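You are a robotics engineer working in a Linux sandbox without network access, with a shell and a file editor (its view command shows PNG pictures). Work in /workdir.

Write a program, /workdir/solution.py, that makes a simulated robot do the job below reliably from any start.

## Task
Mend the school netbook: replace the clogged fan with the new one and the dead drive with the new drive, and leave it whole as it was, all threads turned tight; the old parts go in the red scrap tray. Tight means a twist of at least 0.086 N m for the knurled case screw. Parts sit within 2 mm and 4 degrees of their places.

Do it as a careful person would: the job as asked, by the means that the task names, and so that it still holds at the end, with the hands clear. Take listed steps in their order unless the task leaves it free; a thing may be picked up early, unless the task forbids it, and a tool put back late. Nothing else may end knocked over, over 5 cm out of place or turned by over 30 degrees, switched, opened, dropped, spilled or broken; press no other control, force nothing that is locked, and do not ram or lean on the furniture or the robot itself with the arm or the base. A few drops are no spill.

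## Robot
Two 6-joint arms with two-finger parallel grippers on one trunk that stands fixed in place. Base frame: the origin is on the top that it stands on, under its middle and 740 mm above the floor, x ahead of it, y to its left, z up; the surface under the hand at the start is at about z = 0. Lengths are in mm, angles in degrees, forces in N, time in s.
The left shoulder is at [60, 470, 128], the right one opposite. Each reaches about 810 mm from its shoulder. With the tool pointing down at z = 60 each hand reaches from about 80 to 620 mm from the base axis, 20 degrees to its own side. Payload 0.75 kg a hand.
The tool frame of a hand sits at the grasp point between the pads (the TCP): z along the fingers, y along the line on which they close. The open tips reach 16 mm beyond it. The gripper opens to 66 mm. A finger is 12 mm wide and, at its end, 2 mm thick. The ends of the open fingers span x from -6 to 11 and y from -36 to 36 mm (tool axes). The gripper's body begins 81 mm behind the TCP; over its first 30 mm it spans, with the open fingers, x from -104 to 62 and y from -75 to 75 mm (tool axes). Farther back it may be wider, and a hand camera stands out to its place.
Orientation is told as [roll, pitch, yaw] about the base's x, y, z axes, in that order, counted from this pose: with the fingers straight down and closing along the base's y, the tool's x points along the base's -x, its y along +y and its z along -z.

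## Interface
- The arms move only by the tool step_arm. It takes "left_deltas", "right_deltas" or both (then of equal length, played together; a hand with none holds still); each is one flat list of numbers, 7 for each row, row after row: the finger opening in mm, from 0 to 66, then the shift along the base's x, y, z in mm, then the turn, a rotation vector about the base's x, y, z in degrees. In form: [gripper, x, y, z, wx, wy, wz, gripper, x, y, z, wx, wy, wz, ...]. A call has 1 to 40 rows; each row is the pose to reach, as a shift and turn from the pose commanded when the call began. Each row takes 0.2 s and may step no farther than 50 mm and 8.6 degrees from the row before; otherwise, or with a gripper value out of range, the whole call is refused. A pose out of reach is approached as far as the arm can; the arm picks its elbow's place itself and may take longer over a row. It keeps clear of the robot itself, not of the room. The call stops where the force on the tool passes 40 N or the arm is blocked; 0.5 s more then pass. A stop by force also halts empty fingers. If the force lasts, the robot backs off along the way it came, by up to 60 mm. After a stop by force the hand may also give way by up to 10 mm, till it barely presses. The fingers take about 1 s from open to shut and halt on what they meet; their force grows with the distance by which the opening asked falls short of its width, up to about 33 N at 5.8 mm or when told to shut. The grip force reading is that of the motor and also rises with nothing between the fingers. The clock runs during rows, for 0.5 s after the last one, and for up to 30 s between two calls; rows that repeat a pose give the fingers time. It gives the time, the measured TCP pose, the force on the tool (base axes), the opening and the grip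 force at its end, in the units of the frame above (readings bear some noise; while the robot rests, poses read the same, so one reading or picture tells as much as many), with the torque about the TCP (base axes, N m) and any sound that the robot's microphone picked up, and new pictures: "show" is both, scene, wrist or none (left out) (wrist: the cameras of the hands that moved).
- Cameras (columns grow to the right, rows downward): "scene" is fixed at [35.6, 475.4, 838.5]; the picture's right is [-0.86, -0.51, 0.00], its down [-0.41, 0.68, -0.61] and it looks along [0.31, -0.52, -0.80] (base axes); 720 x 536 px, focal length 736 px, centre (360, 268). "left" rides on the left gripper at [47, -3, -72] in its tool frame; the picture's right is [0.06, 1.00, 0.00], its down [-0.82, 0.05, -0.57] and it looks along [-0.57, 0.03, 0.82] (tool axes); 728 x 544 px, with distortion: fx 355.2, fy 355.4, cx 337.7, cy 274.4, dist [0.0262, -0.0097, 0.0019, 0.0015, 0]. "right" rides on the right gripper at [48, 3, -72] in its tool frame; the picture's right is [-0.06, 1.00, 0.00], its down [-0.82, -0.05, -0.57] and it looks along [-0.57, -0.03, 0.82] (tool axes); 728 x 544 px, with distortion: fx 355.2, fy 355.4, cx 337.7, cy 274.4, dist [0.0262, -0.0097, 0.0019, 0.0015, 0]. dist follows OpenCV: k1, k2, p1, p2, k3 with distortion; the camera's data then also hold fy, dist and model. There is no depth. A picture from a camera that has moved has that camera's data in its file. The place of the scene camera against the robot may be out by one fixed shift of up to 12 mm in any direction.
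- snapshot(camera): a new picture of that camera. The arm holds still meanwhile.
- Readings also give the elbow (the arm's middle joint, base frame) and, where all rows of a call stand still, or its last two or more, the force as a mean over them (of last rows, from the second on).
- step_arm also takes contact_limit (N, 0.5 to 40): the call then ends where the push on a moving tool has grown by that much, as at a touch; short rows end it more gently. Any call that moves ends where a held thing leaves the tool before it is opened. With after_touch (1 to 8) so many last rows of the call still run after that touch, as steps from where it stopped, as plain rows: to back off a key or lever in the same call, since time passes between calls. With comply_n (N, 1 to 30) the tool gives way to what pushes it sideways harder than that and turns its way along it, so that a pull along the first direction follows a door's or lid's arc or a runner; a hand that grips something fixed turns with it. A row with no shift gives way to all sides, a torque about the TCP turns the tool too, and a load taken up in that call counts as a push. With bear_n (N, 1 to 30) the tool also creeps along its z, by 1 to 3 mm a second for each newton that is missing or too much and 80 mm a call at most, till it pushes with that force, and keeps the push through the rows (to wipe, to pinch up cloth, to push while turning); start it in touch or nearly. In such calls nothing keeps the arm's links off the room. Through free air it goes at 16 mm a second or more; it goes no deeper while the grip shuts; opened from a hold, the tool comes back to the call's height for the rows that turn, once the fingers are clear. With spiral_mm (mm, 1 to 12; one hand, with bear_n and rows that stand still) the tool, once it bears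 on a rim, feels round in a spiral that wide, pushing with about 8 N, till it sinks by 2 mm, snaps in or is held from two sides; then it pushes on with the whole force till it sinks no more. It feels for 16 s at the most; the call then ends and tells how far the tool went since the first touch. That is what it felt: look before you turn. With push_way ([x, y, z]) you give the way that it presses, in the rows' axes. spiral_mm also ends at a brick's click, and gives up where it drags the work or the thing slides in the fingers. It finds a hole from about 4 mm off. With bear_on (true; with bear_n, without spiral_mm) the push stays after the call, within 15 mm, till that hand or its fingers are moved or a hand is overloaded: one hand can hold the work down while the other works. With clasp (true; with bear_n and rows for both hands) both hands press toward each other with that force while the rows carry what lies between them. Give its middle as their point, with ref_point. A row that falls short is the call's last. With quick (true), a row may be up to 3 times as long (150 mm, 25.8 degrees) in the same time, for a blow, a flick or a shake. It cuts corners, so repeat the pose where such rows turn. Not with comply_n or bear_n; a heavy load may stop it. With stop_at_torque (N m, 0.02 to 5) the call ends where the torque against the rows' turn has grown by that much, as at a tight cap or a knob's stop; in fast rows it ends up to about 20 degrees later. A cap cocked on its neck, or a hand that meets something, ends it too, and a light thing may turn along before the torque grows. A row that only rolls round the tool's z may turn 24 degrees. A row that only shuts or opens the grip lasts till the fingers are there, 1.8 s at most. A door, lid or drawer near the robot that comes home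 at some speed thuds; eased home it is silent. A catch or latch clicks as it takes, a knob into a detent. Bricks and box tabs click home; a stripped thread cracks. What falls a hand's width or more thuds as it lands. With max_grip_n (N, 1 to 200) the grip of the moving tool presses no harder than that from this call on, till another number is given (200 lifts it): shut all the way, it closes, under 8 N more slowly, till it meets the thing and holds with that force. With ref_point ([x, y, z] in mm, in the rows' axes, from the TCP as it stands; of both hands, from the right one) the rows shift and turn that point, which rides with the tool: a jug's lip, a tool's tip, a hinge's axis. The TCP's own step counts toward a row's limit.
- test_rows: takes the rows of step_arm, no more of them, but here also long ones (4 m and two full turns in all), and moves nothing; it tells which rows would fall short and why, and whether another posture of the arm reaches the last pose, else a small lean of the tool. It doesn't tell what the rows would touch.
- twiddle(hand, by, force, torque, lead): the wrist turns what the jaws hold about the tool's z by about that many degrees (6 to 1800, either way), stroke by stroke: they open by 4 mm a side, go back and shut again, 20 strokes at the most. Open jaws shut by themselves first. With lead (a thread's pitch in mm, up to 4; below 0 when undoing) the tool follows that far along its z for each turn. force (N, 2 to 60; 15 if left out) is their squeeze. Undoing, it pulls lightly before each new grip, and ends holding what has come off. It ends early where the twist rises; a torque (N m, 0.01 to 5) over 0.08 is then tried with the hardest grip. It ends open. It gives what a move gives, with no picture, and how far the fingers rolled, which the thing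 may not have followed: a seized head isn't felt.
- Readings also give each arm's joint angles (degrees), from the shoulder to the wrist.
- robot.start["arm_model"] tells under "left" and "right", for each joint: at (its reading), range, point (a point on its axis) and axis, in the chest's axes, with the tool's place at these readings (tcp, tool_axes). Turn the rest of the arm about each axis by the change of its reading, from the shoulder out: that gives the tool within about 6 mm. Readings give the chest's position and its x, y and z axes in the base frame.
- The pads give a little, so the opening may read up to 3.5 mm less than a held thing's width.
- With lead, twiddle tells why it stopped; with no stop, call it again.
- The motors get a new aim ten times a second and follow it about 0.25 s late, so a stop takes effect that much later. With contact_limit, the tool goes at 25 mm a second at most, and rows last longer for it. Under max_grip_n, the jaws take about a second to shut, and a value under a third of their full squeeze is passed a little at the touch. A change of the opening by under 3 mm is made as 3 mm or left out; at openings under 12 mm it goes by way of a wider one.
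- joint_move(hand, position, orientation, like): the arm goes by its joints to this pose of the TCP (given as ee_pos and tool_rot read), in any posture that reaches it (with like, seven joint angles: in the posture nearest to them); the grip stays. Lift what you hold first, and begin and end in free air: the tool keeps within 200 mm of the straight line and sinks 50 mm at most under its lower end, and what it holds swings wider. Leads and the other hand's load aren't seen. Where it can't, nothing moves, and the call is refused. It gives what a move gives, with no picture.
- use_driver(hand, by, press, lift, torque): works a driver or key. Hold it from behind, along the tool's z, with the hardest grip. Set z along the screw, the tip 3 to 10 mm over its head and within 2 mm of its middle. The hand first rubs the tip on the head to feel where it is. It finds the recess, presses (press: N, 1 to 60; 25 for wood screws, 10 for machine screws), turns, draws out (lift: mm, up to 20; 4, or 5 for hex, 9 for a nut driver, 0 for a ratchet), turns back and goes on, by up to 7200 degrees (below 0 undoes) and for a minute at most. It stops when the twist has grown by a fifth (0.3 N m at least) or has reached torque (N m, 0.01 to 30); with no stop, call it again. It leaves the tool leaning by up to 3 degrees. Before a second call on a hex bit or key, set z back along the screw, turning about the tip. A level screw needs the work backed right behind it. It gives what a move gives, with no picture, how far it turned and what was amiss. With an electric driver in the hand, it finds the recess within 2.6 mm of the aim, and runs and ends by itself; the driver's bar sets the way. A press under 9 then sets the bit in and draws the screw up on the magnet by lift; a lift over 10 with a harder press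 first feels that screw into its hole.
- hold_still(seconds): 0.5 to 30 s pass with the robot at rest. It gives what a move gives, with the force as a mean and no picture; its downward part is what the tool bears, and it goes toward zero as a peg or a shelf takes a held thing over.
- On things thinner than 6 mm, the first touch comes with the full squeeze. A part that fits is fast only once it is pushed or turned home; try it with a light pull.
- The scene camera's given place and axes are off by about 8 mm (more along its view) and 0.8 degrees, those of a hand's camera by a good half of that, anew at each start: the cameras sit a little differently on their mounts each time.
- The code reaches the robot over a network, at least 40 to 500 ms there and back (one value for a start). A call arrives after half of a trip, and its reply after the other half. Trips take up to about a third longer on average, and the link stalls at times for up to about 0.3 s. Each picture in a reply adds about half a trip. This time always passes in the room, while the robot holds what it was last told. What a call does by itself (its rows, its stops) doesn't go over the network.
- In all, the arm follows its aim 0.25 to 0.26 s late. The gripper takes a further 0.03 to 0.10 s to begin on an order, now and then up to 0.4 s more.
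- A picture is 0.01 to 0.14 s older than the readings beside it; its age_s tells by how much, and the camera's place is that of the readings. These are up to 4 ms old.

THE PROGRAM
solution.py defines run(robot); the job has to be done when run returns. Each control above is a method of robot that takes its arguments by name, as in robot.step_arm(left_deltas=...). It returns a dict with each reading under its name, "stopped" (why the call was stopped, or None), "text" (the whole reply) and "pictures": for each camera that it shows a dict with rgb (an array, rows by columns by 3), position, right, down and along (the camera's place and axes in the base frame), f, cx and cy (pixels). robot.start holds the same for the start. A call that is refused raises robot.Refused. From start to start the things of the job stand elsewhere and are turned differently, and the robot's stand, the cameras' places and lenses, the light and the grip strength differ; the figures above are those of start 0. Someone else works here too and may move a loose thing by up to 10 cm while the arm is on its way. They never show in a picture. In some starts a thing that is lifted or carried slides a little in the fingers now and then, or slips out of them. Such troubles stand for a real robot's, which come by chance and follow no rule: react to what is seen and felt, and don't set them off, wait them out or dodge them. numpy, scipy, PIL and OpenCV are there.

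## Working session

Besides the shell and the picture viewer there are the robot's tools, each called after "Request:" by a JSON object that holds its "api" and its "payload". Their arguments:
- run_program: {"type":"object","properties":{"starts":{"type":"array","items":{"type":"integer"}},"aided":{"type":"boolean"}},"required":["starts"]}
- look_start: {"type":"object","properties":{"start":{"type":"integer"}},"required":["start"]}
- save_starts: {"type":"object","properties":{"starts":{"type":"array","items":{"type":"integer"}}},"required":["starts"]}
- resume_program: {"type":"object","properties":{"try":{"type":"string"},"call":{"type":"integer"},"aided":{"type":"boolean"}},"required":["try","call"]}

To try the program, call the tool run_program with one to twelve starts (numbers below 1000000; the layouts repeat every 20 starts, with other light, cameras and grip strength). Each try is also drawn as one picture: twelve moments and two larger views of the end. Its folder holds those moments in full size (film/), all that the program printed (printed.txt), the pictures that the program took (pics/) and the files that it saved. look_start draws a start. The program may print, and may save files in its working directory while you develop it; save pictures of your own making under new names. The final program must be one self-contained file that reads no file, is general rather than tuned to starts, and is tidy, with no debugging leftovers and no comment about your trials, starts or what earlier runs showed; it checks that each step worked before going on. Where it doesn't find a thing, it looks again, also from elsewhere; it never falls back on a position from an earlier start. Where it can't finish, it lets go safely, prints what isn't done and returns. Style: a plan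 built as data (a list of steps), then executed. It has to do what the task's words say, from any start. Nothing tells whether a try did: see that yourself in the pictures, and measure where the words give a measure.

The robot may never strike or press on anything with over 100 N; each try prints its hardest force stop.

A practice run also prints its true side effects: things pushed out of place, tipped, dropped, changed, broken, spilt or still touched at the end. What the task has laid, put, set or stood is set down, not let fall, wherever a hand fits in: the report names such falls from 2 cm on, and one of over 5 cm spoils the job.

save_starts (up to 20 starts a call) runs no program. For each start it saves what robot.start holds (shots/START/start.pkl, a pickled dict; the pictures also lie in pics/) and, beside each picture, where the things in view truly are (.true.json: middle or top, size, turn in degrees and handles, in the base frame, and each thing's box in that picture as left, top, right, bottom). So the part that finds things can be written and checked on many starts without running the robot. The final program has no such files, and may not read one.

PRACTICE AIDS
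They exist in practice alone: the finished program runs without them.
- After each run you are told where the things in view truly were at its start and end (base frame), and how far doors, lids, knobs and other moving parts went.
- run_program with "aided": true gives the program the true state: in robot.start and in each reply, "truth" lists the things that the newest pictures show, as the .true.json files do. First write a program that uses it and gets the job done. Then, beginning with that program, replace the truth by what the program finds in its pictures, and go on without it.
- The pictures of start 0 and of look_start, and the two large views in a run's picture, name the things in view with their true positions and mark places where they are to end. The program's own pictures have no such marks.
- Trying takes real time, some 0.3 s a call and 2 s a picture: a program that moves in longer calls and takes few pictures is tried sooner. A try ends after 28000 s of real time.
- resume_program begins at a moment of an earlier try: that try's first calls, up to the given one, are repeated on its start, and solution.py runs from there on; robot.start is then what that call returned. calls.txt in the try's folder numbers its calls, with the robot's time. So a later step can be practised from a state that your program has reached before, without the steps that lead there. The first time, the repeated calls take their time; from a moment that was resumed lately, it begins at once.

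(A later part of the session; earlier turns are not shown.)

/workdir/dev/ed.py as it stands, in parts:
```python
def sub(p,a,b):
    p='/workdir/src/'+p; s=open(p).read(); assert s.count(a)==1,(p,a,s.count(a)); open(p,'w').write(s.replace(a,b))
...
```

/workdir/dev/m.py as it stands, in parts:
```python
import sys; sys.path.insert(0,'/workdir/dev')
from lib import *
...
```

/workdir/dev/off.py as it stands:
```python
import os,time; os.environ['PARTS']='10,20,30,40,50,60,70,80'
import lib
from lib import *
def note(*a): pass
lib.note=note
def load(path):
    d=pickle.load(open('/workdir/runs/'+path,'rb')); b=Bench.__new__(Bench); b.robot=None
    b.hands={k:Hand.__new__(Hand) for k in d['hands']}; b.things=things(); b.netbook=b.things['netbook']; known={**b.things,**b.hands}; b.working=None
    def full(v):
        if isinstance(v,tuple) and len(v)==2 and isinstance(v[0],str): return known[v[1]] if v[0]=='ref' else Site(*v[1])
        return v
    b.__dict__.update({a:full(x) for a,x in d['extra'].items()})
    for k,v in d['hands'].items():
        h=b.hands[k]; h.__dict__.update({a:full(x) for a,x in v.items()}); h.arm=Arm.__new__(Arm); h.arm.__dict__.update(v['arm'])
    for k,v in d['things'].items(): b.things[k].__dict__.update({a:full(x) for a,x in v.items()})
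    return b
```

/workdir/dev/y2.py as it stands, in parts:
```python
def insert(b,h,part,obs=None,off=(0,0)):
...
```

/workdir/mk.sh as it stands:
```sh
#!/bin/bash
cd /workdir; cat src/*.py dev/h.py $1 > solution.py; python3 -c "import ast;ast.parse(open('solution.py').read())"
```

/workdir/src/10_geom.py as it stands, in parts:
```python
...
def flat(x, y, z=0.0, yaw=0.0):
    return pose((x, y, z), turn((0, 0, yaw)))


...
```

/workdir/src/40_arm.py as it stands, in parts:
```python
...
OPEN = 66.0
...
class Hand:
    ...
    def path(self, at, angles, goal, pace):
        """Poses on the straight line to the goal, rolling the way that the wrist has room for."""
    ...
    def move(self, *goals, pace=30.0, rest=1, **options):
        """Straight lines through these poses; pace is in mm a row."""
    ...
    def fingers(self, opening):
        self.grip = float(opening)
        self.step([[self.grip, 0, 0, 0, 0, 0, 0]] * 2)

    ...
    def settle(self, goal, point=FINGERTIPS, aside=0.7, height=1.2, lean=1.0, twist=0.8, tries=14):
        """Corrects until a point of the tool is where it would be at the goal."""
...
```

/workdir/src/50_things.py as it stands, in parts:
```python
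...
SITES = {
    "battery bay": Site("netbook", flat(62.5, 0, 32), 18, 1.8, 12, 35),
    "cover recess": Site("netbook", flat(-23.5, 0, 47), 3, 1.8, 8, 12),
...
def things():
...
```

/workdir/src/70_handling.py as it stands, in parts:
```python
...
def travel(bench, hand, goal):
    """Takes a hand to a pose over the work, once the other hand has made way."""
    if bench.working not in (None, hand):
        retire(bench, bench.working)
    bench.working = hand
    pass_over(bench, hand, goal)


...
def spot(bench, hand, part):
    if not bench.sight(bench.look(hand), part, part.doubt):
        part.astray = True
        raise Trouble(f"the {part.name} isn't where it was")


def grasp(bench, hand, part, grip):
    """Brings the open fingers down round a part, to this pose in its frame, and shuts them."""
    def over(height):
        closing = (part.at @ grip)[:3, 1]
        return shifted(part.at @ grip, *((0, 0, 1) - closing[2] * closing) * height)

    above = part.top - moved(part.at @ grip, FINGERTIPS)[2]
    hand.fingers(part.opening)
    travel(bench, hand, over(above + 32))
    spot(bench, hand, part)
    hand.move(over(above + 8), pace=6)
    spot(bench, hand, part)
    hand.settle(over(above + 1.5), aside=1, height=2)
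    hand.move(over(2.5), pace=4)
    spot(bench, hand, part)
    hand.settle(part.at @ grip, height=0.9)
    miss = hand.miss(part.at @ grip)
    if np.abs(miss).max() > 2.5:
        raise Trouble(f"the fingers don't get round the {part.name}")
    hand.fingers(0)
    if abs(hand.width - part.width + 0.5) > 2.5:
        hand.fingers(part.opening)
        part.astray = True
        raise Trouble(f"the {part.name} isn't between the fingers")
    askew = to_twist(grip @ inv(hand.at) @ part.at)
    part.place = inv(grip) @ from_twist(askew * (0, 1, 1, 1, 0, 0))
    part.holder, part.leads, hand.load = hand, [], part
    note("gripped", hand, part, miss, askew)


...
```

```bash
cd /workdir && for r in 42 43 44 45; do sed -n '/== 16/,/== 17/p' runs/041_start$r/notes.txt | cut -c1-230 | grep -v "no fix"; done; cat dev/t21.py
```

```text
== 16 put the battery in call 841 t=1257.0
[841] grip R30.2 battery [-228.3 -127.0   -0.7    0.1   -0.2   19.8] T[-229,-126,15]y20t0 (90, 0, (0, 0, 0)) 0.1
[862] gripped R53.6 battery [-228.1 -127.0   -0.1    0.1   -0.3   19.9] T[-228,-127,15]y20t0 [-0.4 -0.2 -0.5 -0.5  0.2  0.1] [-0.9 -0.7 -0.9 -0.5  0.4  0.0]
     drag 8.2/4 5.7/4 2.9/5 0.6/6 -0.8/4
[867] lifted R53.6 battery [-228.2 -127.2    9.7    0.1   -0.3   20.0] T[-229,-127,25]y20t0 [ 0.1  0.2 -0.8 -0.0  0.0 -0.1]
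[868] in hand R53.6 battery [-228.5 -127.6    9.5    0.1   -0.2   19.9] T[-229,-127,25]y20t0 95 95 95 95 [-0.1 -0.4 -0.1 -0.1  0.1  0.0]
[870] in hand R53.6 battery [62.9 -2.8 57.3 -0.5  0.5  0.0] T[63,-3,72]y0t1 91 91 91 95 [-0.0 -0.0 -0.0 -0.0  0.0  0.0]
     drag -18.7/-1 -15.8/-2 -14.4/0 -13.6/6 -12.9/12
[884] down R53.6 battery [63.4  0.7 43.4 -0.2  0.1 -0.0] T[63,1,58]y0t0 [ -0.9   0.6 -11.4   0.2  -0.1   0.2]
>> put the battery in: the battery doesn't go into its bay
[887] in hand R53.6 battery [63.2  2.8 59.5 -0.1 -0.0  0.2] T[63,3,75]y0t0 90 90 90 95 [-0.0  0.0 -0.0  0.0  0.0 -0.0]
   !! [909] snap 
     drag -18.7/-11 -19.0/-13 -14.3/-8 -14.1/-2 -13.5/3 -9.4/1 -7.5/0 -7.4/5 -7.0/9 -5.5/4 -5.3/5 -5.2/5 -5.2/7 -5.1/6 -5.0/5 -0.6/6
[909] down R53.6 battery [63.8  1.4 31.1  0.2 -0.4 -0.1] T[63,1,47]y0t0 [-1.3 -0.1  0.9 -0.2  0.4  0.3]
     drag -4.3/1 -4.3/3 -4.3/5
[921] touch R0.0 [ 0.4 -0.5 -2.3 -0.2  0.3 -0.1]
[926] let go R65.9 battery [62.5  0.5 31.7  0.0  0.2  0.2] T[63,1,47]y0t0 [-0.1 -0.2 -0.3  0.0  0.2  0.1]
== 17 check the work call 926 t=1364.0
== 16 put the battery in call 719 t=1242.0
[719] grip R30.2 battery [-228.6 -123.9   -0.5   -0.1    0.1   20.1] T[-229,-123,15]y20t0 (90, 3, (0, 0, 0)) 0.2
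[730] gripped R53.6 battery [-228.4 -123.9   -0.4   -0.1    0.0   20.2] T[-229,-123,15]y20t0 [-0.2 -0.7 -0.3 -0.0 -0.0 -0.1] [-0.4 -0.6 -0.2 -0.0 -0.0 -0.1]
     drag 8.1/4 7.2/8 4.0/7 1.0/7 0.3/8
[735] lifted R53.6 battery [-228.7 -123.9    8.3   -0.1    0.2   20.2] T[-229,-123,23]y20t0 [ 0.2  0.0  0.3  0.1 -0.1 -0.0]
[736] in hand R53.6 battery [-228.8 -123.8    8.5    0.0    0.2   20.1] T[-229,-123,24]y20t0 100 100 100 100 [-0.0  0.2  0.1  0.1  0.0 -0.1]
[738] in hand R53.6 battery [61.6 -4.5 56.2 -0.9  0.3  0.1] T[61,-5,72]y0t1 95 95 95 100 [-0.0  0.0  0.0  0.0  0.0 -0.0]
     drag -17.1/3 -16.8/13
[742] down R53.6 battery [62.6  0.2 47.3 -0.4  0.4 -0.1] T[62,0,62]y0t0 [ -0.5  -0.2 -15.3   0.4  -0.4   0.2]
>> put the battery in: the battery doesn't go into its bay
[745] in hand R53.6 battery [63.1  0.1 60.4  0.1  0.1 -0.0] T[63,0,76]y0t0 95 95 95 100 [-0.0  0.1 -0.1  0.2  0.0 -0.0]
   !! [757] snap 
     drag -18.0/-4 -16.0/-7 -12.9/-4 -12.7/1 -12.5/5 -11.7/7 -7.0/5 -5.1/5 -2.8/3 -1.8/3
[757] down R53.6 battery [62.2 -0.1 32.3  0.1 -0.0  0.1] T[62,0,48]y0t0 [-0.2  0.1 -0.3 -0.1  0.0  0.1]
     drag -5.1/-2 -4.1/0 -3.5/3 -3.6/3
[769] touch R0.0 [-0.9 -0.4 -1.6 -0.8  0.3  0.3]
[774] let go R65.9 battery [62.0 -0.5 31.5 -0.1  0.2  0.1] T[62,0,47]y0t0 [-0.1 -0.3 -0.5 -0.1  0.2  0.1]
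== 17 check the work call 774 t=1327.9
== 16 put the battery in call 750 t=1153.7
[750] grip R30.4 battery [-227.4 -125.1    0.0    0.1    0.1   19.8] T[-227,-125,15]y20t0 (90, 0, (0, 0, 0)) 0.1
[768] gripped R53.6 battery [-226.6 -125.6   -0.4    0.0    0.0   19.5] T[-227,-125,15]y20t0 [-0.1  0.2  0.5 -0.3 -0.2  0.1] [-0.6  0.2  0.4 -0.4  0.1  0.2]
     drag 8.1/4 5.8/5 2.7/4 0.7/6 -0.2/5
[773] lifted R53.6 battery [-226.8 -126.0    8.8   -0.1    0.4   19.5] T[-227,-125,24]y20t0 [ 0.0  0.4 -0.2  0.2 -0.3  0.0]
[774] in hand R53.6 battery [-227.0 -126.2    8.8   -0.2    0.4   19.5] T[-227,-125,24]y20t0 98 98 98 98 [-0.1 -0.1  0.1 -0.0  0.0 -0.0]
[776] in hand R53.6 battery [62.2 -4.8 56.0 -0.8  0.6 -0.0] T[62,-4,71]y0t1 93 93 93 98 [-0.0 -0.0  0.0 -0.0  0.0  0.0]
   !! [795] snap 
     drag -16.3/-8 -14.7/-6 -13.2/-4 -12.3/-1 -8.5/1 -6.9/4 -5.7/5 -5.5/7 -4.8/9 -2.3/8
[795] down R53.6 battery [62.1  0.5 32.8  0.0  0.1  0.1] T[62,1,48]y0t1 [ 0.4 -0.6 -0.8 -0.0 -0.1 -0.1]
     drag -4.5/-1 -4.4/1 -3.1/3 -3.2/6
[807] touch R0.0 [-0.6 -1.2 -1.2 -0.4  0.3 -0.1]
[812] let go R65.5 battery [62.6 -0.5 31.4  0.2  0.1  0.0] T[62,0,47]y0t0 [ 0.1 -0.2 -0.6  0.2  0.1 -0.2]
== 17 check the work call 812 t=1237.0
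== 16 put the battery in call 742 t=1234.3
[742] grip R30.2 battery [-228.3 -127.7   -0.6   -0.2    0.1   19.8] T[-228,-128,15]y20t0 (90, 0, (0, 0, 0)) 0.1
[756] gripped R53.6 battery [-228.3 -128.5   -0.4   -0.1   -0.2   19.7] T[-229,-128,15]y20t0 [-0.3 -0.3 -0.1  0.2  0.3  0.0] [-0.2 -0.2 -0.2  0.2  0.2  0.0]
     drag 7.4/2 4.3/2 2.0/4 -1.4/1
[760] lifted R53.6 battery [-229.0 -127.6    9.9   -0.0    0.0   19.7] T[-229,-127,25]y20t0 [ 0.6 -0.9 -1.4 -0.0 -0.2  0.1]
[761] in hand R53.6 battery [-229.1 -127.5    9.9   -0.0    0.1   19.7] T[-229,-127,25]y20t0 98 98 98 98 [-0.0  0.0 -0.0  0.0  0.1  0.0]
[763] in hand R53.6 battery [59.9 -1.7 57.3 -0.5  0.4  0.3] T[60,-1,72]y0t1 88 88 88 98 [-0.0  0.0  0.0 -0.0  0.0  0.0]
   !! [777] snap 
     drag -17.5/2 -13.6/7 -8.9/6 -6.3/4 -5.9/5 -5.0/6 -3.6/4 -3.2/7 -2.7/9 -2.0/12
[777] down R53.6 battery [62.7  1.1 32.5  0.2  0.1  0.3] T[63,1,48]y0t0 [-0.8  0.7 -0.5 -0.2 -0.1  0.2]
     drag -3.8/0 -3.3/3 -3.2/5
[789] touch R0.0 [-1.3 -1.6 -1.2 -0.7  0.4  0.3]
[794] let go R66.1 battery [62.0  1.1 31.5 -0.0 -0.0  0.5] T[63,1,47]y0t0 [ 0.0 -0.3 -0.5 -0.0 -0.0  0.1]
== 17 check the work call 794 t=1315.2
from off import *
import glob,re
for run in sys.argv[1:]:
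    L=pickle.load(open(f'runs/{run}/log.pkl','rb')); txt=open(f'runs/{run}/notes.txt').read()
    a=int(re.search(r'== 16 .* call (\d+)',txt).group(1)); b=int(re.search(r'== 17 .* call (\d+)',txt).group(1))
    out=[]
    for i in range(a,b):
        n,k,r=L[i]
        T=[t for t in r.get('truth',[]) if 'battery' in t['name']]
        if n=='step_arm' and T and T[0]['centre'][2]<54 and T[0]['centre'][0]>300:
            out.append(f"{T[0]['centre'][2]:.0f}t{T[0]['tilt']}F{r['right_ft_force'][2]:.0f}"+('*' if r.get('heard') else ''))
            if r.get('heard'): break
    print(run,*out)
print(T)
```

```bash
cd /workdir && cat > dev/e42.py <<'E'
import sys; sys.path.insert(0,'/workdir/dev')
from ed import *
sub('src/70_handling.py','''    hand.fingers(part.opening)
    travel(bench, hand, over(above + 32))
    spot(bench, hand, part)
    hand.move(over(above + 8), pace=6)
    spot(bench, hand, part)
    hand.settle(over(above + 1.5), aside=1, height=2)
''','''    hand.fingers(OPEN if part.holder is bench.things["board"] else part.opening)
    travel(bench, hand, over(above + 34))
    spot(bench, hand, part)
    hand.move(over(above + 13), pace=6)
    spot(bench, hand, part)
    hand.settle(over(above + 4.5), aside=1, height=2.5)
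''')
sub('src/50_things.py','flat(62.5, 0, 32), 18, 1.8, 12, 35)','flat(62.5, 0, 32), 18, 1.8, 16, 35)')
E
cat dev/ed.py; python3 dev/e42.py && ./mk.sh dev/none.py; grep -h "MOVED\|has been moved" runs/0{24,26,30,31,36,41}_*/notes.txt | cut -c1-160
```

```text
def sub(p,a,b):
    p='/workdir/src/'+p; s=open(p).read(); assert s.count(a)==1,(p,a,s.count(a)); open(p,'w').write(s.replace(a,b))
def between(p,a,b,new):
    p='/workdir/src/'+p; s=open(p).read(); i=s.index(a); j=s.index(b,i) if b else len(s); open(p,'w').write(s[:i]+new+s[j:])
   MOVED [310] new fan [410.0, -245.0, 25.0] -90.0 -> [413.0, -245.0, 32.0] -90.0 26
   MOVED [341] new fan [414.0, -245.0, 25.0] -82.0 -> [420.0, -244.0, 35.0] -88.0 49
   MOVED [344] new fan [420.0, -243.0, 32.0] -90.0 -> [417.0, -243.0, 25.0] -90.0 0
   MOVED [379] new fan [414.0, -246.0, 25.0] -81.0 -> [418.0, -247.0, 35.0] -81.0 44Traceback (most recent call last):
  File "/workdir/dev/e42.py", line 3, in <module>
    sub('src/70_handling.py','''    hand.fingers(part.opening)
    ~~~^^^^^^^^^^^^^^^^^^^^^^^^^^^^^^^^^^^^^^^^^^^^^^^^^^^^^^^
        travel(bench, hand, over(above + 32))
        ^^^^^^^^^^^^^^^^^^^^^^^^^^^^^^^^^^^^^
    ...<9 lines>...
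        hand.settle(over(above + 4.5), aside=1, height=2.5)
        ^^^^^^^^^^^^^^^^^^^^^^^^^^^^^^^^^^^^^^^^^^^^^^^^^^^
    ''')
    ^^^^
  File "/workdir/dev/ed.py", line 2, in sub
    p='/workdir/src/'+p; s=open(p).read(); assert s.count(a)==1,(p,a,s.count(a)); open(p,'w').write(s.replace(a,b))
                           ~~~~^^^
FileNotFoundError: [Errno 2] No such file or directory: '/workdir/src/src/70_handling.py'
```

```bash
cd /workdir && sed -i "s#'src/#'#" dev/e42.py && python3 dev/e42.py && ./mk.sh dev/none.py && grep -n "above + " src/70_handling.py; ls runs/041_start44; cat dev/d1.py dev/drop.py | head -80
```

```text
162:    travel(bench, hand, over(above + 34))
164:    hand.move(over(above + 13), pace=6)
166:    hand.settle(over(above + 4.5), aside=1, height=2.5)
calls.txt
cp
film
film.png
log.pkl
notes.txt
pics
printed.txt
shots.pkl
solution.py


ARM={}; RNG=None
_step=Hand.step
def step(s,rows,**o):
    global RNG
    rows=np.array(rows,float).reshape(-1,7)
    if RNG is None: RNG=np.random.default_rng(int(abs(REC.start['left_ee_pos'][0]*1000))+SEED)
    if s.load and ARM.get(s.load.name,0)>0 and np.linalg.norm(rows[-1,1:3])>45 and not INSIDE[0]:
        ARM[s.load.name]-=1
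        k=int(RNG.integers(2,len(rows)-1)); rows=rows[:k+2].copy(); rows[k:,0]=min(66,s.load.width+8); part,s.load=s.load,None
        _step(s,rows,**o); s.lead=np.zeros(6); part.put(part.at,None); part.astray=True
        say('DROP',part.name,part.at[:3,3]); s.robot.hold_still(seconds=1.5)
        raise Trouble('dropped on purpose')
    return _step(s,rows,**o)
Hand.step=step; INSIDE=[0]; SEED=0
_turn_over=turn_over
def turn_over(*a):
    INSIDE[0]+=1
    try: _turn_over(*a)
    finally: INSIDE[0]-=1
def arm(name):
    def f(b): ARM[name]=1
    return ('arm '+name,f)
def forward(b,hand,screw,site,hole):
    fetch(b,hand,screw,hole); bring(b,hand,screw,hole); ARM[screw.name]=ARM.get('next',0); ARM['next']=0
    transfer(b,hand,screw,site)
def again(name,site,hole):
    def f(b): ARM['next']=1
    def g(b):
        s=b.things[name]
        if ARM['next']: forward(b,b.hands['left'],s,SITES[site],SITES[hole])
        else: transfer(b,b.hands['left'],s,SITES[site])
    return [('arm',f),('drop again '+name,g)]
PLAN=[PLAN[0],PLAN[2],arm('right screw'),PLAN[5]]+again('right screw','near holder','right hole')*3


ARM={}; RNG=None
_step=Hand.step
def step(s,rows,**o):
    global RNG
    rows=np.array(rows,float).reshape(-1,7)
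    if RNG is None: RNG=np.random.default_rng(int(abs(REC.start['left_ee_pos'][0]*1000))+SEED)
    if s.load and ARM.get(s.load.name,0)>0 and np.linalg.norm(rows[-1,1:3])>45 and not INSIDE[0]:
        ARM[s.load.name]-=1
        k=int(RNG.integers(2,len(rows)-1)); rows=rows[:k+2].copy(); rows[k:,0]=min(66,s.load.width+8); part,s.load=s.load,None
        _step(s,rows,**o); s.lead=np.zeros(6); part.put(part.at,None); part.astray=True
        say('DROP',part.name,part.at[:3,3]); s.robot.hold_still(seconds=1.5)
        raise Trouble('dropped on purpose')
    return _step(s,rows,**o)
Hand.step=step; INSIDE=[0]; SEED=0
_turn_over=turn_over
def turn_over(*a):
    INSIDE[0]+=1
    try: _turn_over(*a)
    finally: INSIDE[0]-=1
def arm(name):
    def f(b): ARM[name]=1
    return ('arm '+name,f)
def forward(b,hand,screw,site,hole):
    fetch(b,hand,screw,hole); bring(b,hand,screw,hole); ARM[screw.name]=ARM.get('next',0); ARM['next']=0
    transfer(b,hand,screw,site)
def again(name,site,hole):
    def f(b): ARM['next']=1
    def g(b):
        s=b.things[name]
        if ARM['next']: forward(b,b.hands['left'],s,SITES[site],SITES[hole])
        else: transfer(b,b.hands['left'],s,SITES[site])
    return [('arm',f),('drop again '+name,g)]
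```

Request:
{"api": "run_program", "payload": {"starts": [51,52,53,54,55,56,57,58,59,60,61,62], "aided": true}}

```text
start 51: the program ran to its end; ended at 1306 s after 850 calls; force stops 0; side effects: none; picture: runs/042_start51/film.png
truly, at the start (base frame, mm): new fan middle [410.0, -245.0, 25.0], turned -90.0 degrees; new drive middle [410.0, -350.0, 24.0], turned -90.0 degrees; service cover middle [321.0, -45.0, 54.0], turned -90.0 degrees; knurled case screw middle [277.0, 58.0, 52.0], turned -90.0 degrees; knurled case screw middle [277.0, -148.0, 52.0], turned -90.0 degrees; long-life battery middle [407.0, -45.0, 47.0], turned -90.0 degrees; clogged fan middle [320.0, 5.0, 41.0], turned -90.0 degrees; scrap tray top [390.0, 215.0, 16.0], turned -90.0 degrees; school netbook middle [345.0, -45.0, 33.0], turned -90.0 degrees; blue work board middle [340.0, -45.0, 11.0], turned -90.0 degrees; red scrap tray middle [390.0, 215.0, 23.0], turned -90.0 degrees; netbook leaflet middle [611.0, -88.0, 133.0], turned -89.0 degrees
truly, at the end (base frame, mm): service cover middle [321.0, -45.0, 54.0], turned -90.0 degrees; knurled case screw middle [277.0, 58.0, 52.0], turned 26.0 degrees; knurled case screw middle [276.0, -148.0, 52.0], turned 11.0 degrees; long-life battery middle [407.0, -46.0, 47.0], turned -90.0 degrees; clogged fan middle [390.0, 257.0, 21.0], turned -90.0 degrees; dead drive middle [390.0, 182.0, 20.0], turned -90.0 degrees; scrap tray top [390.0, 215.0, 16.0], turned -90.0 degrees; red scrap tray middle [390.0, 215.0, 23.0], turned -90.0 degrees; school netbook middle [345.0, -45.0, 33.0], turned -90.0 degrees; blue work board middle [340.0, -45.0, 11.0], turned -90.0 degrees; netbook leaflet middle [611.0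, -88.0, 133.0], turned -89.0 degrees
The netbook is mended.

start 52: the program ran to its end; ended at 1213 s after 804 calls; force stops 0; side effects: none; picture: runs/042_start52/film.png
truly, at the start (base frame, mm): new fan middle [410.0, -245.0, 25.0], turned -90.0 degrees; new drive middle [410.0, -350.0, 24.0], turned -90.0 degrees; service cover middle [322.0, -45.0, 54.0], turned -90.0 degrees; knurled case screw middle [277.0, 58.0, 52.0], turned -90.0 degrees; knurled case screw middle [277.0, -148.0, 52.0], turned -90.0 degrees; long-life battery middle [407.0, -45.0, 47.0], turned -90.0 degrees; clogged fan middle [320.0, 5.0, 41.0], turned -90.0 degrees; scrap tray top [390.0, 215.0, 16.0], turned -90.0 degrees; red scrap tray middle [390.0, 215.0, 23.0], turned -90.0 degrees; school netbook middle [345.0, -45.0, 33.0], turned -90.0 degrees; blue work board middle [340.0, -45.0, 11.0], turned -90.0 degrees; netbook leaflet middle [613.0, -42.0, 133.0], turned -91.0 degrees
truly, at the end (base frame, mm): new fan middle [320.0, 6.0, 41.0], turned -90.0 degrees; service cover middle [322.0, -44.0, 54.0], turned -90.0 degrees; knurled case screw middle [277.0, 59.0, 52.0], turned 38.0 degrees; knurled case screw middle [277.0, -147.0, 52.0], turned 36.0 degrees; long-life battery middle [407.0, -44.0, 47.0], turned -90.0 degrees; clogged fan middle [389.0, 257.0, 21.0], turned -90.0 degrees; dead drive middle [391.0, 181.0, 20.0], turned -89.0 degrees; scrap tray top [390.0, 215.0, 16.0], turned -90.0 degrees; red scrap tray middle [390.0, 215.0, 23.0], turned -90.0 degrees; school netbook middle [345.0, -44.0, 33.0], turned -90.0 degrees; blue work board middle [340.0, -45.0, 11.0], turned -90.0 degrees; netbook leaflet middle [613.0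, -42.0, 133.0], turned -91.0 degrees
The netbook is mended.

start 53: the program ran to its end; ended at 1337 s after 835 calls; force stops 0; side effects: none; picture: runs/042_start53/film.png
truly, at the start (base frame, mm): new fan middle [410.0, -245.0, 25.0], turned -90.0 degrees; new drive middle [410.0, -350.0, 24.0], turned -90.0 degrees; service cover middle [321.0, -45.0, 54.0], turned -90.0 degrees; knurled case screw middle [277.0, 58.0, 52.0], turned -90.0 degrees; knurled case screw middle [277.0, -148.0, 52.0], turned -90.0 degrees; long-life battery middle [407.0, -45.0, 47.0], turned -90.0 degrees; clogged fan middle [320.0, 5.0, 41.0], turned -90.0 degrees; scrap tray top [390.0, 215.0, 16.0], turned -90.0 degrees; red scrap tray middle [390.0, 215.0, 23.0], turned -90.0 degrees; school netbook middle [345.0, -45.0, 33.0], turned -90.0 degrees; blue work board middle [340.0, -45.0, 11.0], turned -90.0 degrees; netbook leaflet middle [607.0, -38.0, 133.0], turned -89.0 degrees
truly, at the end (base frame, mm): service cover middle [322.0, -44.0, 54.0], turned -90.0 degrees; knurled case screw middle [278.0, 59.0, 52.0], turned -3.0 degrees; knurled case screw middle [276.0, -147.0, 52.0], turned 22.0 degrees; long-life battery middle [408.0, -45.0, 47.0], turned -90.0 degrees; clogged fan middle [389.0, 258.0, 21.0], turned -90.0 degrees; dead drive middle [391.0, 183.0, 20.0], turned -90.0 degrees; scrap tray top [391.0, 215.0, 16.0], turned -90.0 degrees; red scrap tray middle [391.0, 215.0, 23.0], turned -90.0 degrees; school netbook middle [345.0, -44.0, 33.0], turned -91.0 degrees; blue work board middle [340.0, -45.0, 11.0], turned -90.0 degrees; netbook leaflet middle [607.0, -38.0, 133.0], turned -89.0 degrees
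The netbook is mended.

start 54: the program ran to its end; ended at 1210 s after 851 calls; force stops 0; side effects: none; picture: runs/042_start54/film.png
truly, at the start (base frame, mm): new fan middle [410.0, -245.0, 25.0], turned -90.0 degrees; new drive middle [410.0, -350.0, 24.0], turned -90.0 degrees; service cover middle [321.0, -45.0, 54.0], turned -90.0 degrees; knurled case screw middle [277.0, 58.0, 52.0], turned -90.0 degrees; knurled case screw middle [277.0, -148.0, 52.0], turned -90.0 degrees; long-life battery middle [407.0, -45.0, 47.0], turned -90.0 degrees; clogged fan middle [320.0, 5.0, 41.0], turned -90.0 degrees; scrap tray top [390.0, 215.0, 16.0], turned -90.0 degrees; school netbook middle [345.0, -45.0, 33.0], turned -90.0 degrees; red scrap tray middle [390.0, 215.0, 23.0], turned -90.0 degrees; blue work board middle [340.0, -45.0, 11.0], turned -90.0 degrees; netbook leaflet middle [613.0, -33.0, 133.0], turned -90.0 degrees
truly, at the end (base frame, mm): service cover middle [322.0, -45.0, 54.0], turned -90.0 degrees; knurled case screw middle [278.0, 58.0, 52.0], turned 14.0 degrees; knurled case screw middle [277.0, -148.0, 52.0], turned 37.0 degrees; long-life battery middle [408.0, -45.0, 47.0], turned -90.0 degrees; clogged fan middle [390.0, 257.0, 21.0], turned -90.0 degrees; dead drive middle [390.0, 181.0, 20.0], turned -90.0 degrees; scrap tray top [390.0, 215.0, 16.0], turned -90.0 degrees; red scrap tray middle [390.0, 215.0, 23.0], turned -90.0 degrees; school netbook middle [346.0, -45.0, 33.0], turned -90.0 degrees; blue work board middle [340.0, -45.0, 11.0], turned -90.0 degrees; netbook leaflet middle [613.0, -33.0, 133.0], turned -90.0 degrees
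The netbook is mended.

start 55: the program ran to its end; ended at 1262 s after 888 calls; force stops 0; side effects: none; picture: runs/042_start55/film.png
truly, at the start (base frame, mm): new fan middle [410.0, -245.0, 25.0], turned -90.0 degrees; new drive middle [410.0, -350.0, 24.0], turned -90.0 degrees; service cover middle [321.0, -45.0, 54.0], turned -90.0 degrees; knurled case screw middle [277.0, 58.0, 52.0], turned -90.0 degrees; knurled case screw middle [277.0, -148.0, 52.0], turned -90.0 degrees; long-life battery middle [407.0, -45.0, 47.0], turned -90.0 degrees; clogged fan middle [320.0, 5.0, 41.0], turned -90.0 degrees; scrap tray top [390.0, 215.0, 16.0], turned -90.0 degrees; school netbook middle [345.0, -45.0, 33.0], turned -90.0 degrees; red scrap tray middle [390.0, 215.0, 23.0], turned -90.0 degrees; blue work board middle [340.0, -45.0, 11.0], turned -90.0 degrees; netbook leaflet middle [605.0, -45.0, 133.0], turned -90.0 degrees
truly, at the end (base frame, mm): new fan middle [320.0, 6.0, 41.0], turned -90.0 degrees; service cover middle [321.0, -45.0, 54.0], turned -90.0 degrees; knurled case screw middle [277.0, 59.0, 52.0], turned 38.0 degrees; knurled case screw middle [276.0, -147.0, 52.0], turned 34.0 degrees; long-life battery middle [407.0, -45.0, 47.0], turned -90.0 degrees; clogged fan middle [391.0, 258.0, 21.0], turned -90.0 degrees; dead drive middle [390.0, 182.0, 20.0], turned -90.0 degrees; scrap tray top [390.0, 215.0, 16.0], turned -90.0 degrees; red scrap tray middle [390.0, 215.0, 23.0], turned -90.0 degrees; school netbook middle [345.0, -45.0, 33.0], turned -90.0 degrees; blue work board middle [340.0, -45.0, 11.0], turned -90.0 degrees; netbook leaflet middle [605.0, -45.0, 133.0], turned -90.0 degrees
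undo the left screw: the fingers don't get round the left screw
The netbook is mended.

start 56: the program ran to its end; ended at 1299 s after 833 calls; force stops 0; side effects: none; picture: runs/042_start56/film.png
truly, at the start (base frame, mm): new fan middle [410.0, -245.0, 25.0], turned -90.0 degrees; new drive middle [410.0, -350.0, 24.0], turned -90.0 degrees; service cover middle [322.0, -45.0, 54.0], turned -90.0 degrees; knurled case screw middle [277.0, 58.0, 52.0], turned -90.0 degrees; knurled case screw middle [277.0, -148.0, 52.0], turned -90.0 degrees; long-life battery middle [407.0, -45.0, 47.0], turned -90.0 degrees; clogged fan middle [320.0, 5.0, 41.0], turned -90.0 degrees; scrap tray top [390.0, 215.0, 16.0], turned -90.0 degrees; school netbook middle [345.0, -45.0, 33.0], turned -90.0 degrees; red scrap tray middle [390.0, 215.0, 23.0], turned -90.0 degrees; blue work board middle [340.0, -45.0, 11.0], turned -90.0 degrees; netbook leaflet middle [605.0, -45.0, 133.0], turned -90.0 degrees
truly, at the end (base frame, mm): new fan middle [320.0, 6.0, 41.0], turned -90.0 degrees; service cover middle [322.0, -44.0, 54.0], turned -90.0 degrees; knurled case screw middle [277.0, 59.0, 52.0], turned 38.0 degrees; knurled case screw middle [277.0, -147.0, 52.0], turned 59.0 degrees; long-life battery middle [407.0, -44.0, 47.0], turned -90.0 degrees; clogged fan middle [390.0, 257.0, 21.0], turned -90.0 degrees; dead drive middle [392.0, 181.0, 20.0], turned -91.0 degrees; scrap tray top [390.0, 215.0, 16.0], turned -90.0 degrees; red scrap tray middle [390.0, 215.0, 23.0], turned -90.0 degrees; school netbook middle [345.0, -44.0, 33.0], turned -90.0 degrees; blue work board middle [340.0, -45.0, 11.0], turned -90.0 degrees; netbook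 leaflet middle [605.0, -45.0, 133.0], turned -90.0 degrees
The netbook is mended.

start 57: the program ran to its end; ended at 1203 s after 855 calls; force stops 0; side effects: none; picture: runs/042_start57/film.png
truly, at the start (base frame, mm): new fan middle [410.0, -245.0, 25.0], turned -90.0 degrees; new drive middle [410.0, -350.0, 24.0], turned -90.0 degrees; service cover middle [322.0, -45.0, 54.0], turned -90.0 degrees; knurled case screw middle [277.0, 58.0, 52.0], turned -90.0 degrees; knurled case screw middle [277.0, -148.0, 52.0], turned -90.0 degrees; long-life battery middle [407.0, -45.0, 47.0], turned -90.0 degrees; clogged fan middle [320.0, 5.0, 41.0], turned -90.0 degrees; scrap tray top [390.0, 215.0, 16.0], turned -90.0 degrees; school netbook middle [345.0, -45.0, 33.0], turned -90.0 degrees; blue work board middle [340.0, -45.0, 11.0], turned -90.0 degrees; red scrap tray middle [390.0, 215.0, 23.0], turned -90.0 degrees; netbook leaflet middle [605.0, -45.0, 133.0], turned -90.0 degrees
truly, at the end (base frame, mm): new fan middle [320.0, 6.0, 41.0], turned -90.0 degrees; service cover middle [322.0, -45.0, 54.0], turned -90.0 degrees; knurled case screw middle [277.0, 58.0, 52.0], turned 67.0 degrees; knurled case screw middle [278.0, -148.0, 52.0], turned -1.0 degrees; long-life battery middle [408.0, -44.0, 47.0], turned -90.0 degrees; clogged fan middle [392.0, 256.0, 21.0], turned -90.0 degrees; dead drive middle [390.0, 181.0, 20.0], turned -90.0 degrees; scrap tray top [390.0, 215.0, 16.0], turned -90.0 degrees; red scrap tray middle [390.0, 215.0, 23.0], turned -90.0 degrees; school netbook middle [346.0, -44.0, 33.0], turned -90.0 degrees; blue work board middle [340.0, -45.0, 11.0], turned -90.0 degrees; netbook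 leaflet middle [605.0, -45.0, 133.0], turned -90.0 degrees
The netbook is mended.

start 58: the program ran to its end; ended at 1417 s after 842 calls; force stops 0; side effects: none; picture: runs/042_start58/film.png
truly, at the start (base frame, mm): new fan middle [410.0, -245.0, 25.0], turned -90.0 degrees; new drive middle [410.0, -350.0, 24.0], turned -90.0 degrees; service cover middle [321.0, -45.0, 54.0], turned -90.0 degrees; knurled case screw middle [277.0, 58.0, 52.0], turned -90.0 degrees; knurled case screw middle [277.0, -148.0, 52.0], turned -90.0 degrees; long-life battery middle [407.0, -45.0, 47.0], turned -90.0 degrees; clogged fan middle [320.0, 5.0, 41.0], turned -90.0 degrees; scrap tray top [390.0, 215.0, 16.0], turned -90.0 degrees; school netbook middle [345.0, -45.0, 33.0], turned -90.0 degrees; red scrap tray middle [390.0, 215.0, 23.0], turned -90.0 degrees; blue work board middle [340.0, -45.0, 11.0], turned -90.0 degrees; netbook leaflet middle [605.0, -45.0, 133.0], turned -90.0 degrees
truly, at the end (base frame, mm): service cover middle [321.0, -45.0, 54.0], turned -90.0 degrees; knurled case screw middle [278.0, 59.0, 52.0], turned 33.0 degrees; knurled case screw middle [277.0, -147.0, 52.0], turned 40.0 degrees; long-life battery middle [408.0, -44.0, 47.0], turned -90.0 degrees; clogged fan middle [390.0, 258.0, 21.0], turned -90.0 degrees; dead drive middle [391.0, 183.0, 20.0], turned -90.0 degrees; scrap tray top [390.0, 215.0, 16.0], turned -90.0 degrees; red scrap tray middle [390.0, 215.0, 23.0], turned -90.0 degrees; school netbook middle [345.0, -44.0, 33.0], turned -90.0 degrees; blue work board middle [340.0, -45.0, 11.0], turned -90.0 degrees; netbook leaflet middle [605.0, -45.0, 133.0], turned -90.0 degrees
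take the battery out: the battery slipped out of the right hand
scrap the dead drive: the fingers don't get round the dead drive
tighten the right screw: the fingers don't get round the right screw
The netbook is mended.

start 59: the program ran to its end; ended at 1406 s after 837 calls; force stops 0; side effects: none; picture: runs/042_start59/film.png
truly, at the start (base frame, mm): new fan middle [410.0, -245.0, 25.0], turned -90.0 degrees; new drive middle [410.0, -350.0, 24.0], turned -90.0 degrees; service cover middle [321.0, -45.0, 54.0], turned -90.0 degrees; knurled case screw middle [277.0, 58.0, 52.0], turned -90.0 degrees; knurled case screw middle [277.0, -148.0, 52.0], turned -90.0 degrees; long-life battery middle [407.0, -45.0, 47.0], turned -90.0 degrees; clogged fan middle [320.0, 5.0, 41.0], turned -90.0 degrees; scrap tray top [390.0, 215.0, 16.0], turned -90.0 degrees; school netbook middle [345.0, -45.0, 33.0], turned -90.0 degrees; blue work board middle [340.0, -45.0, 11.0], turned -90.0 degrees; red scrap tray middle [390.0, 215.0, 23.0], turned -90.0 degrees; netbook leaflet middle [605.0, -45.0, 133.0], turned -90.0 degrees
truly, at the end (base frame, mm): new fan middle [319.0, 6.0, 41.0], turned -90.0 degrees; service cover middle [321.0, -45.0, 54.0], turned -90.0 degrees; knurled case screw middle [276.0, 58.0, 52.0], turned 67.0 degrees; knurled case screw middle [277.0, -148.0, 52.0], turned 35.0 degrees; long-life battery middle [407.0, -45.0, 47.0], turned -90.0 degrees; clogged fan middle [391.0, 257.0, 21.0], turned -90.0 degrees; dead drive middle [390.0, 182.0, 20.0], turned -90.0 degrees; scrap tray top [390.0, 215.0, 16.0], turned -90.0 degrees; red scrap tray middle [390.0, 215.0, 23.0], turned -90.0 degrees; school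 netbook middle [345.0, -45.0, 33.0], turned -90.0 degrees; blue work board middle [340.0, -45.0, 11.0], turned -90.0 degrees; netbook leaflet middle [605.0, -45.0, 133.0], turned -90.0 degrees
fit the new fan: the new fan doesn't go down
The netbook is mended.

start 60: the program ran to its end; ended at 1557 s after 956 calls; force stops 0; side effects: none; picture: runs/042_start60/film.png
truly, at the start (base frame, mm): new fan middle [410.0, -195.0, 25.0], turned -90.0 degrees; new drive middle [410.0, -300.0, 24.0], turned -90.0 degrees; service cover middle [322.0, 5.0, 54.0], turned -90.0 degrees; knurled case screw middle [277.0, 108.0, 52.0], turned -90.0 degrees; knurled case screw middle [277.0, -98.0, 52.0], turned -90.0 degrees; long-life battery middle [407.0, 5.0, 47.0], turned -90.0 degrees; clogged fan middle [320.0, 55.0, 41.0], turned -90.0 degrees; scrap tray top [390.0, 265.0, 16.0], turned -90.0 degrees; red scrap tray middle [390.0, 265.0, 23.0], turned -90.0 degrees; school netbook middle [345.0, 5.0, 33.0], turned -90.0 degrees; blue work board middle [340.0, 5.0, 11.0], turned -90.0 degrees; netbook leaflet middle [604.0, 41.0, 133.0], turned -90.0 degrees
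truly, at the end (base frame, mm): new fan middle [321.0, 56.0, 41.0], turned -90.0 degrees; service cover middle [322.0, 5.0, 54.0], turned -90.0 degrees; knurled case screw middle [278.0, 109.0, 52.0], turned 8.0 degrees; knurled case screw middle [277.0, -97.0, 52.0], turned 23.0 degrees; long-life battery middle [408.0, 6.0, 47.0], turned -90.0 degrees; clogged fan middle [391.0, 307.0, 21.0], turned -90.0 degrees; dead drive middle [391.0, 232.0, 20.0], turned -90.0 degrees; scrap tray top [391.0, 265.0, 16.0], turned -90.0 degrees; red scrap tray middle [391.0, 265.0, 23.0], turned -90.0 degrees; school netbook middle [345.0, 6.0, 33.0], turned -90.0 degrees; blue work board middle [340.0, 5.0, 11.0], turned -90.0 degrees; netbook leaflet middle [604.0, 41.0, 133.0], turned -90.0 degrees
put the cover on: the cover doesn't lie as it should
tighten the left screw: the left screw isn't seen
tighten the left screw: the left screw isn't seen
The netbook is mended.

start 61: the program ran to its end; ended at 1415 s after 817 calls; force stops 0; side effects: none; picture: runs/042_start61/film.png
truly, at the start (base frame, mm): new fan middle [360.0, -195.0, 25.0], turned -90.0 degrees; new drive middle [360.0, -300.0, 24.0], turned -90.0 degrees; service cover middle [272.0, 5.0, 54.0], turned -90.0 degrees; knurled case screw middle [227.0, 108.0, 52.0], turned -90.0 degrees; knurled case screw middle [227.0, -98.0, 52.0], turned -90.0 degrees; long-life battery middle [357.0, 5.0, 47.0], turned -90.0 degrees; clogged fan middle [270.0, 55.0, 41.0], turned -90.0 degrees; scrap tray top [340.0, 265.0, 16.0], turned -90.0 degrees; school netbook middle [295.0, 5.0, 33.0], turned -90.0 degrees; red scrap tray middle [340.0, 265.0, 23.0], turned -90.0 degrees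; blue work board middle [290.0, 5.0, 11.0], turned -90.0 degrees; netbook leaflet middle [562.0, -1.0, 133.0], turned -91.0 degrees
truly, at the end (base frame, mm): service cover middle [273.0, 6.0, 54.0], turned -90.0 degrees; knurled case screw middle [228.0, 109.0, 52.0], turned 38.0 degrees; knurled case screw middle [228.0, -97.0, 52.0], turned 37.0 degrees; long-life battery middle [358.0, 6.0, 47.0], turned -90.0 degrees; clogged fan middle [340.0, 307.0, 21.0], turned -90.0 degrees; dead drive middle [340.0, 233.0, 20.0], turned -90.0 degrees; scrap tray top [340.0, 265.0, 16.0], turned -90.0 degrees; red scrap tray middle [340.0, 265.0, 23.0], turned -90.0 degrees; school netbook middle [296.0, 6.0, 33.0], turned -90.0 degrees; blue work board middle [290.0, 5.0, 11.0], turned -90.0 degrees; netbook leaflet middle [562.0, -1.0, 133.0], turned -91.0 degrees
put the battery in: the battery isn't where it was
The netbook is mended.

start 62: the program ran to its end; ended at 1241 s after 847 calls; force stops 0; side effects: none; picture: runs/042_start62/film.png
truly, at the start (base frame, mm): new fan middle [410.0, -245.0, 25.0], turned -90.0 degrees; new drive middle [410.0, -350.0, 24.0], turned -90.0 degrees; service cover middle [321.0, -45.0, 54.0], turned -90.0 degrees; knurled case screw middle [277.0, 58.0, 52.0], turned -90.0 degrees; knurled case screw middle [277.0, -148.0, 52.0], turned -90.0 degrees; long-life battery middle [407.0, -45.0, 47.0], turned -90.0 degrees; clogged fan middle [320.0, 5.0, 41.0], turned -90.0 degrees; scrap tray top [390.0, 215.0, 16.0], turned -90.0 degrees; red scrap tray middle [390.0, 215.0, 23.0], turned -90.0 degrees; school netbook middle [345.0, -45.0, 33.0], turned -90.0 degrees; blue work board middle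 [340.0, -45.0, 11.0], turned -90.0 degrees; netbook leaflet middle [612.0, -9.0, 133.0], turned -89.0 degrees
truly, at the end (base frame, mm): new fan middle [320.0, 5.0, 41.0], turned -90.0 degrees; service cover middle [321.0, -46.0, 54.0], turned -90.0 degrees; knurled case screw middle [276.0, 58.0, 52.0], turned 28.0 degrees; knurled case screw middle [277.0, -148.0, 52.0], turned 22.0 degrees; long-life battery middle [407.0, -45.0, 47.0], turned -90.0 degrees; clogged fan middle [390.0, 257.0, 21.0], turned -90.0 degrees; dead drive middle [391.0, 182.0, 20.0], turned -90.0 degrees; scrap tray top [390.0, 215.0, 16.0], turned -90.0 degrees; red scrap tray middle [390.0, 215.0, 23.0], turned -90.0 degrees; school netbook middle [345.0, -45.0, 33.0], turned -90.0 degrees; blue work board middle [340.0, -45.0, 11.0], turned -90.0 degrees; netbook leaflet middle [612.0, -9.0, 133.0], turned -89.0 degrees
The netbook is mended.
```

```bash
cd /workdir && cp -r src keep/src042; show(){ grep -v "no fix" runs/042_start$1/notes.txt | grep -B$2 -A$3 "^>> [a-z]" | cut -c1-200; echo ------; }; show 55 6 3; show 59 6 6; show 61 4 8
```

```text
[190] loose L16.5 left screw [-67.8 103.6  44.6  -0.0   0.0   0.2] T[-68,104,54]y73t0 [ 0.6  0.2  0.3 -0.0 -0.3 -0.1]
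     drag
[194] on screw L30.5 left screw [-67.8 103.6  44.6  -0.0   0.0   0.2] T[-68,104,54]y73t0 [ 0.0  0.3  0.4  0.0 -0.7 -1.6]
[196] loose L16.2 left screw [-67.8 103.6  45.2  -0.0   0.0   0.2] T[-68,104,55]y-4t0 [0.8 0.2 0.3 0.1 0.0 0.6]
     drag
[204] on screw L30.2 left screw [-67.8 103.6  45.2  -0.0   0.0   0.2] T[-68,104,55]y-4t0 [-1.5  2.2  0.9  0.3 -0.3 -1.8]
>> undo the left screw: the fingers don't get round the left screw
[215] on screw L30.2 left screw [-67.8 103.5  45.2  -0.0   0.0   0.2] T[-68,104,55]y-4t0 [ 1.1 -1.4  0.2 -0.3 -0.0 -0.3]
[217] loose L16.2 left screw [-67.8 103.5  45.8  -0.0   0.0   0.2] T[-68,104,55]y-75t0 [ 2.2  0.3 -0.0  0.4  0.3  0.4]
     drag
------
     drag 7.5/1 5.1/2 1.6/2 0.3/2
[388] lifted R48.6 new fan [  65.8 -200.1   29.0   -0.4   -0.1   -0.4] T[65,-200,34]y0t0 [ 0.1  0.1  0.3  0.2 -0.2  0.1]
[389] in hand R48.6 new fan [  65.8 -200.3   29.2   -0.4    0.0   -0.4] T[66,-200,34]y0t0 93 93 93 94 [-0.0 -0.3  0.3 -0.0  0.1  0.0]
[391] in hand R48.6 new fan [-27.7  50.2  52.1  -0.2   0.2  -0.1] T[-28,50,57]y0t1 93 93 93 94 [ 0.0 -0.0  0.0 -0.0  0.0  0.0]
     drag -7.9/2 -5.2/3 -4.7/7
[398] down R48.6 new fan [-24.0  51.2  39.2  -0.2  -0.3  -0.4] T[-25,51,44]y0t0 [-0.7 -0.6 -3.2  0.2  0.3  0.3]
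>> fit the new fan: the new fan doesn't go down
[401] in hand R48.6 new fan [-23.7  53.3  58.5   0.5  -0.4  -0.1] T[-24,53,64]y0t1 93 93 93 94 [-0.0  0.0 -0.0  0.0  0.0  0.0]
     drag -6.9/0 -4.9/2 -4.4/6 -1.6/5 -1.6/8
[414] down R48.6 new fan [-24.2  50.9  36.1  -0.2  -0.3  -0.0] T[-25,51,41]y0t0 [-0.6 -0.2 -0.1  0.2  0.3 -0.1]
[418] let go R57.8 new fan [-24.4  50.7  35.8  -0.2   0.2  -0.3] T[-25,51,41]y0t0 [ 0.4  0.1 -0.2 -0.2  0.2 -0.2]
== 9 scrap the dead drive call 418 t=666.2
[420] grip L57.8 dead drive [-25.0 -34.3  36.0  -0.0   0.0  -0.1] T[-25,-37,40]y0t0 (90, 12, (0, 0, 0)) 1.1
------
[737] stroke R30.4 right screw [ -67.1 -102.3   42.0    0.0    0.0   -0.3] T[-67,-102,52]y127t0 {} 0 False
[739] rise R30.4 right screw [ -67.1 -102.3   42.0    0.0    0.0   -0.3] T[-67,-102,52]y127t0 0.1
== 16 put the battery in call 739 t=1267.0
[739] grip R30.4 battery [-228.3 -171.8   -0.2    0.1   -0.1   20.4] T[-228,-172,15]y20t0 (90, 6, (0, 0, 0)) 0.5
>> put the battery in: the battery isn't where it was
[745] found R66.0 battery [-251.0 -236.8   -0.5   -0.0   -0.3   20.7] T[-251,-236,15]y21t0
[747]   sighted R66.0 battery [-251.3 -236.6   -0.4    0.4    0.4   20.8] T[-251,-236,15]y21t0
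[749]   sighted R66.0 battery [-251.4 -236.6   -0.0   -0.6    0.2   20.6] T[-251,-236,15]y21t0
[749] grip R66.0 battery [-251.4 -236.6   -0.0   -0.6    0.2   20.6] T[-251,-236,15]y21t0 (90, 6, (0, 0, 0)) 0.5
[765] gripped R53.6 battery [-250.8 -237.0   -0.3    0.0   -0.3   20.7] T[-251,-236,15]y21t0 [ 0.2 -0.0  0.0 -0.2  0.1  0.1] [ 0.1 -0.0 -0.2 -0.2  0.2  0.0]
     drag 7.2/3 6.1/7 3.1/7 -0.0/6
[769] lifted R53.6 battery [-251.2 -237.6    8.7   -0.3   -0.3   20.2] T[-251,-237,24]y20t0 [ 0.4  0.5 -0.0  0.3  0.1  0.4]
[770] in hand R53.6 battery [-251.2 -237.7    8.6   -0.3   -0.2   20.3] T[-251,-237,24]y20t0 94 94 94 95 [-0.1 -0.0 -0.1 -0.0  0.1  0.1]
------
```

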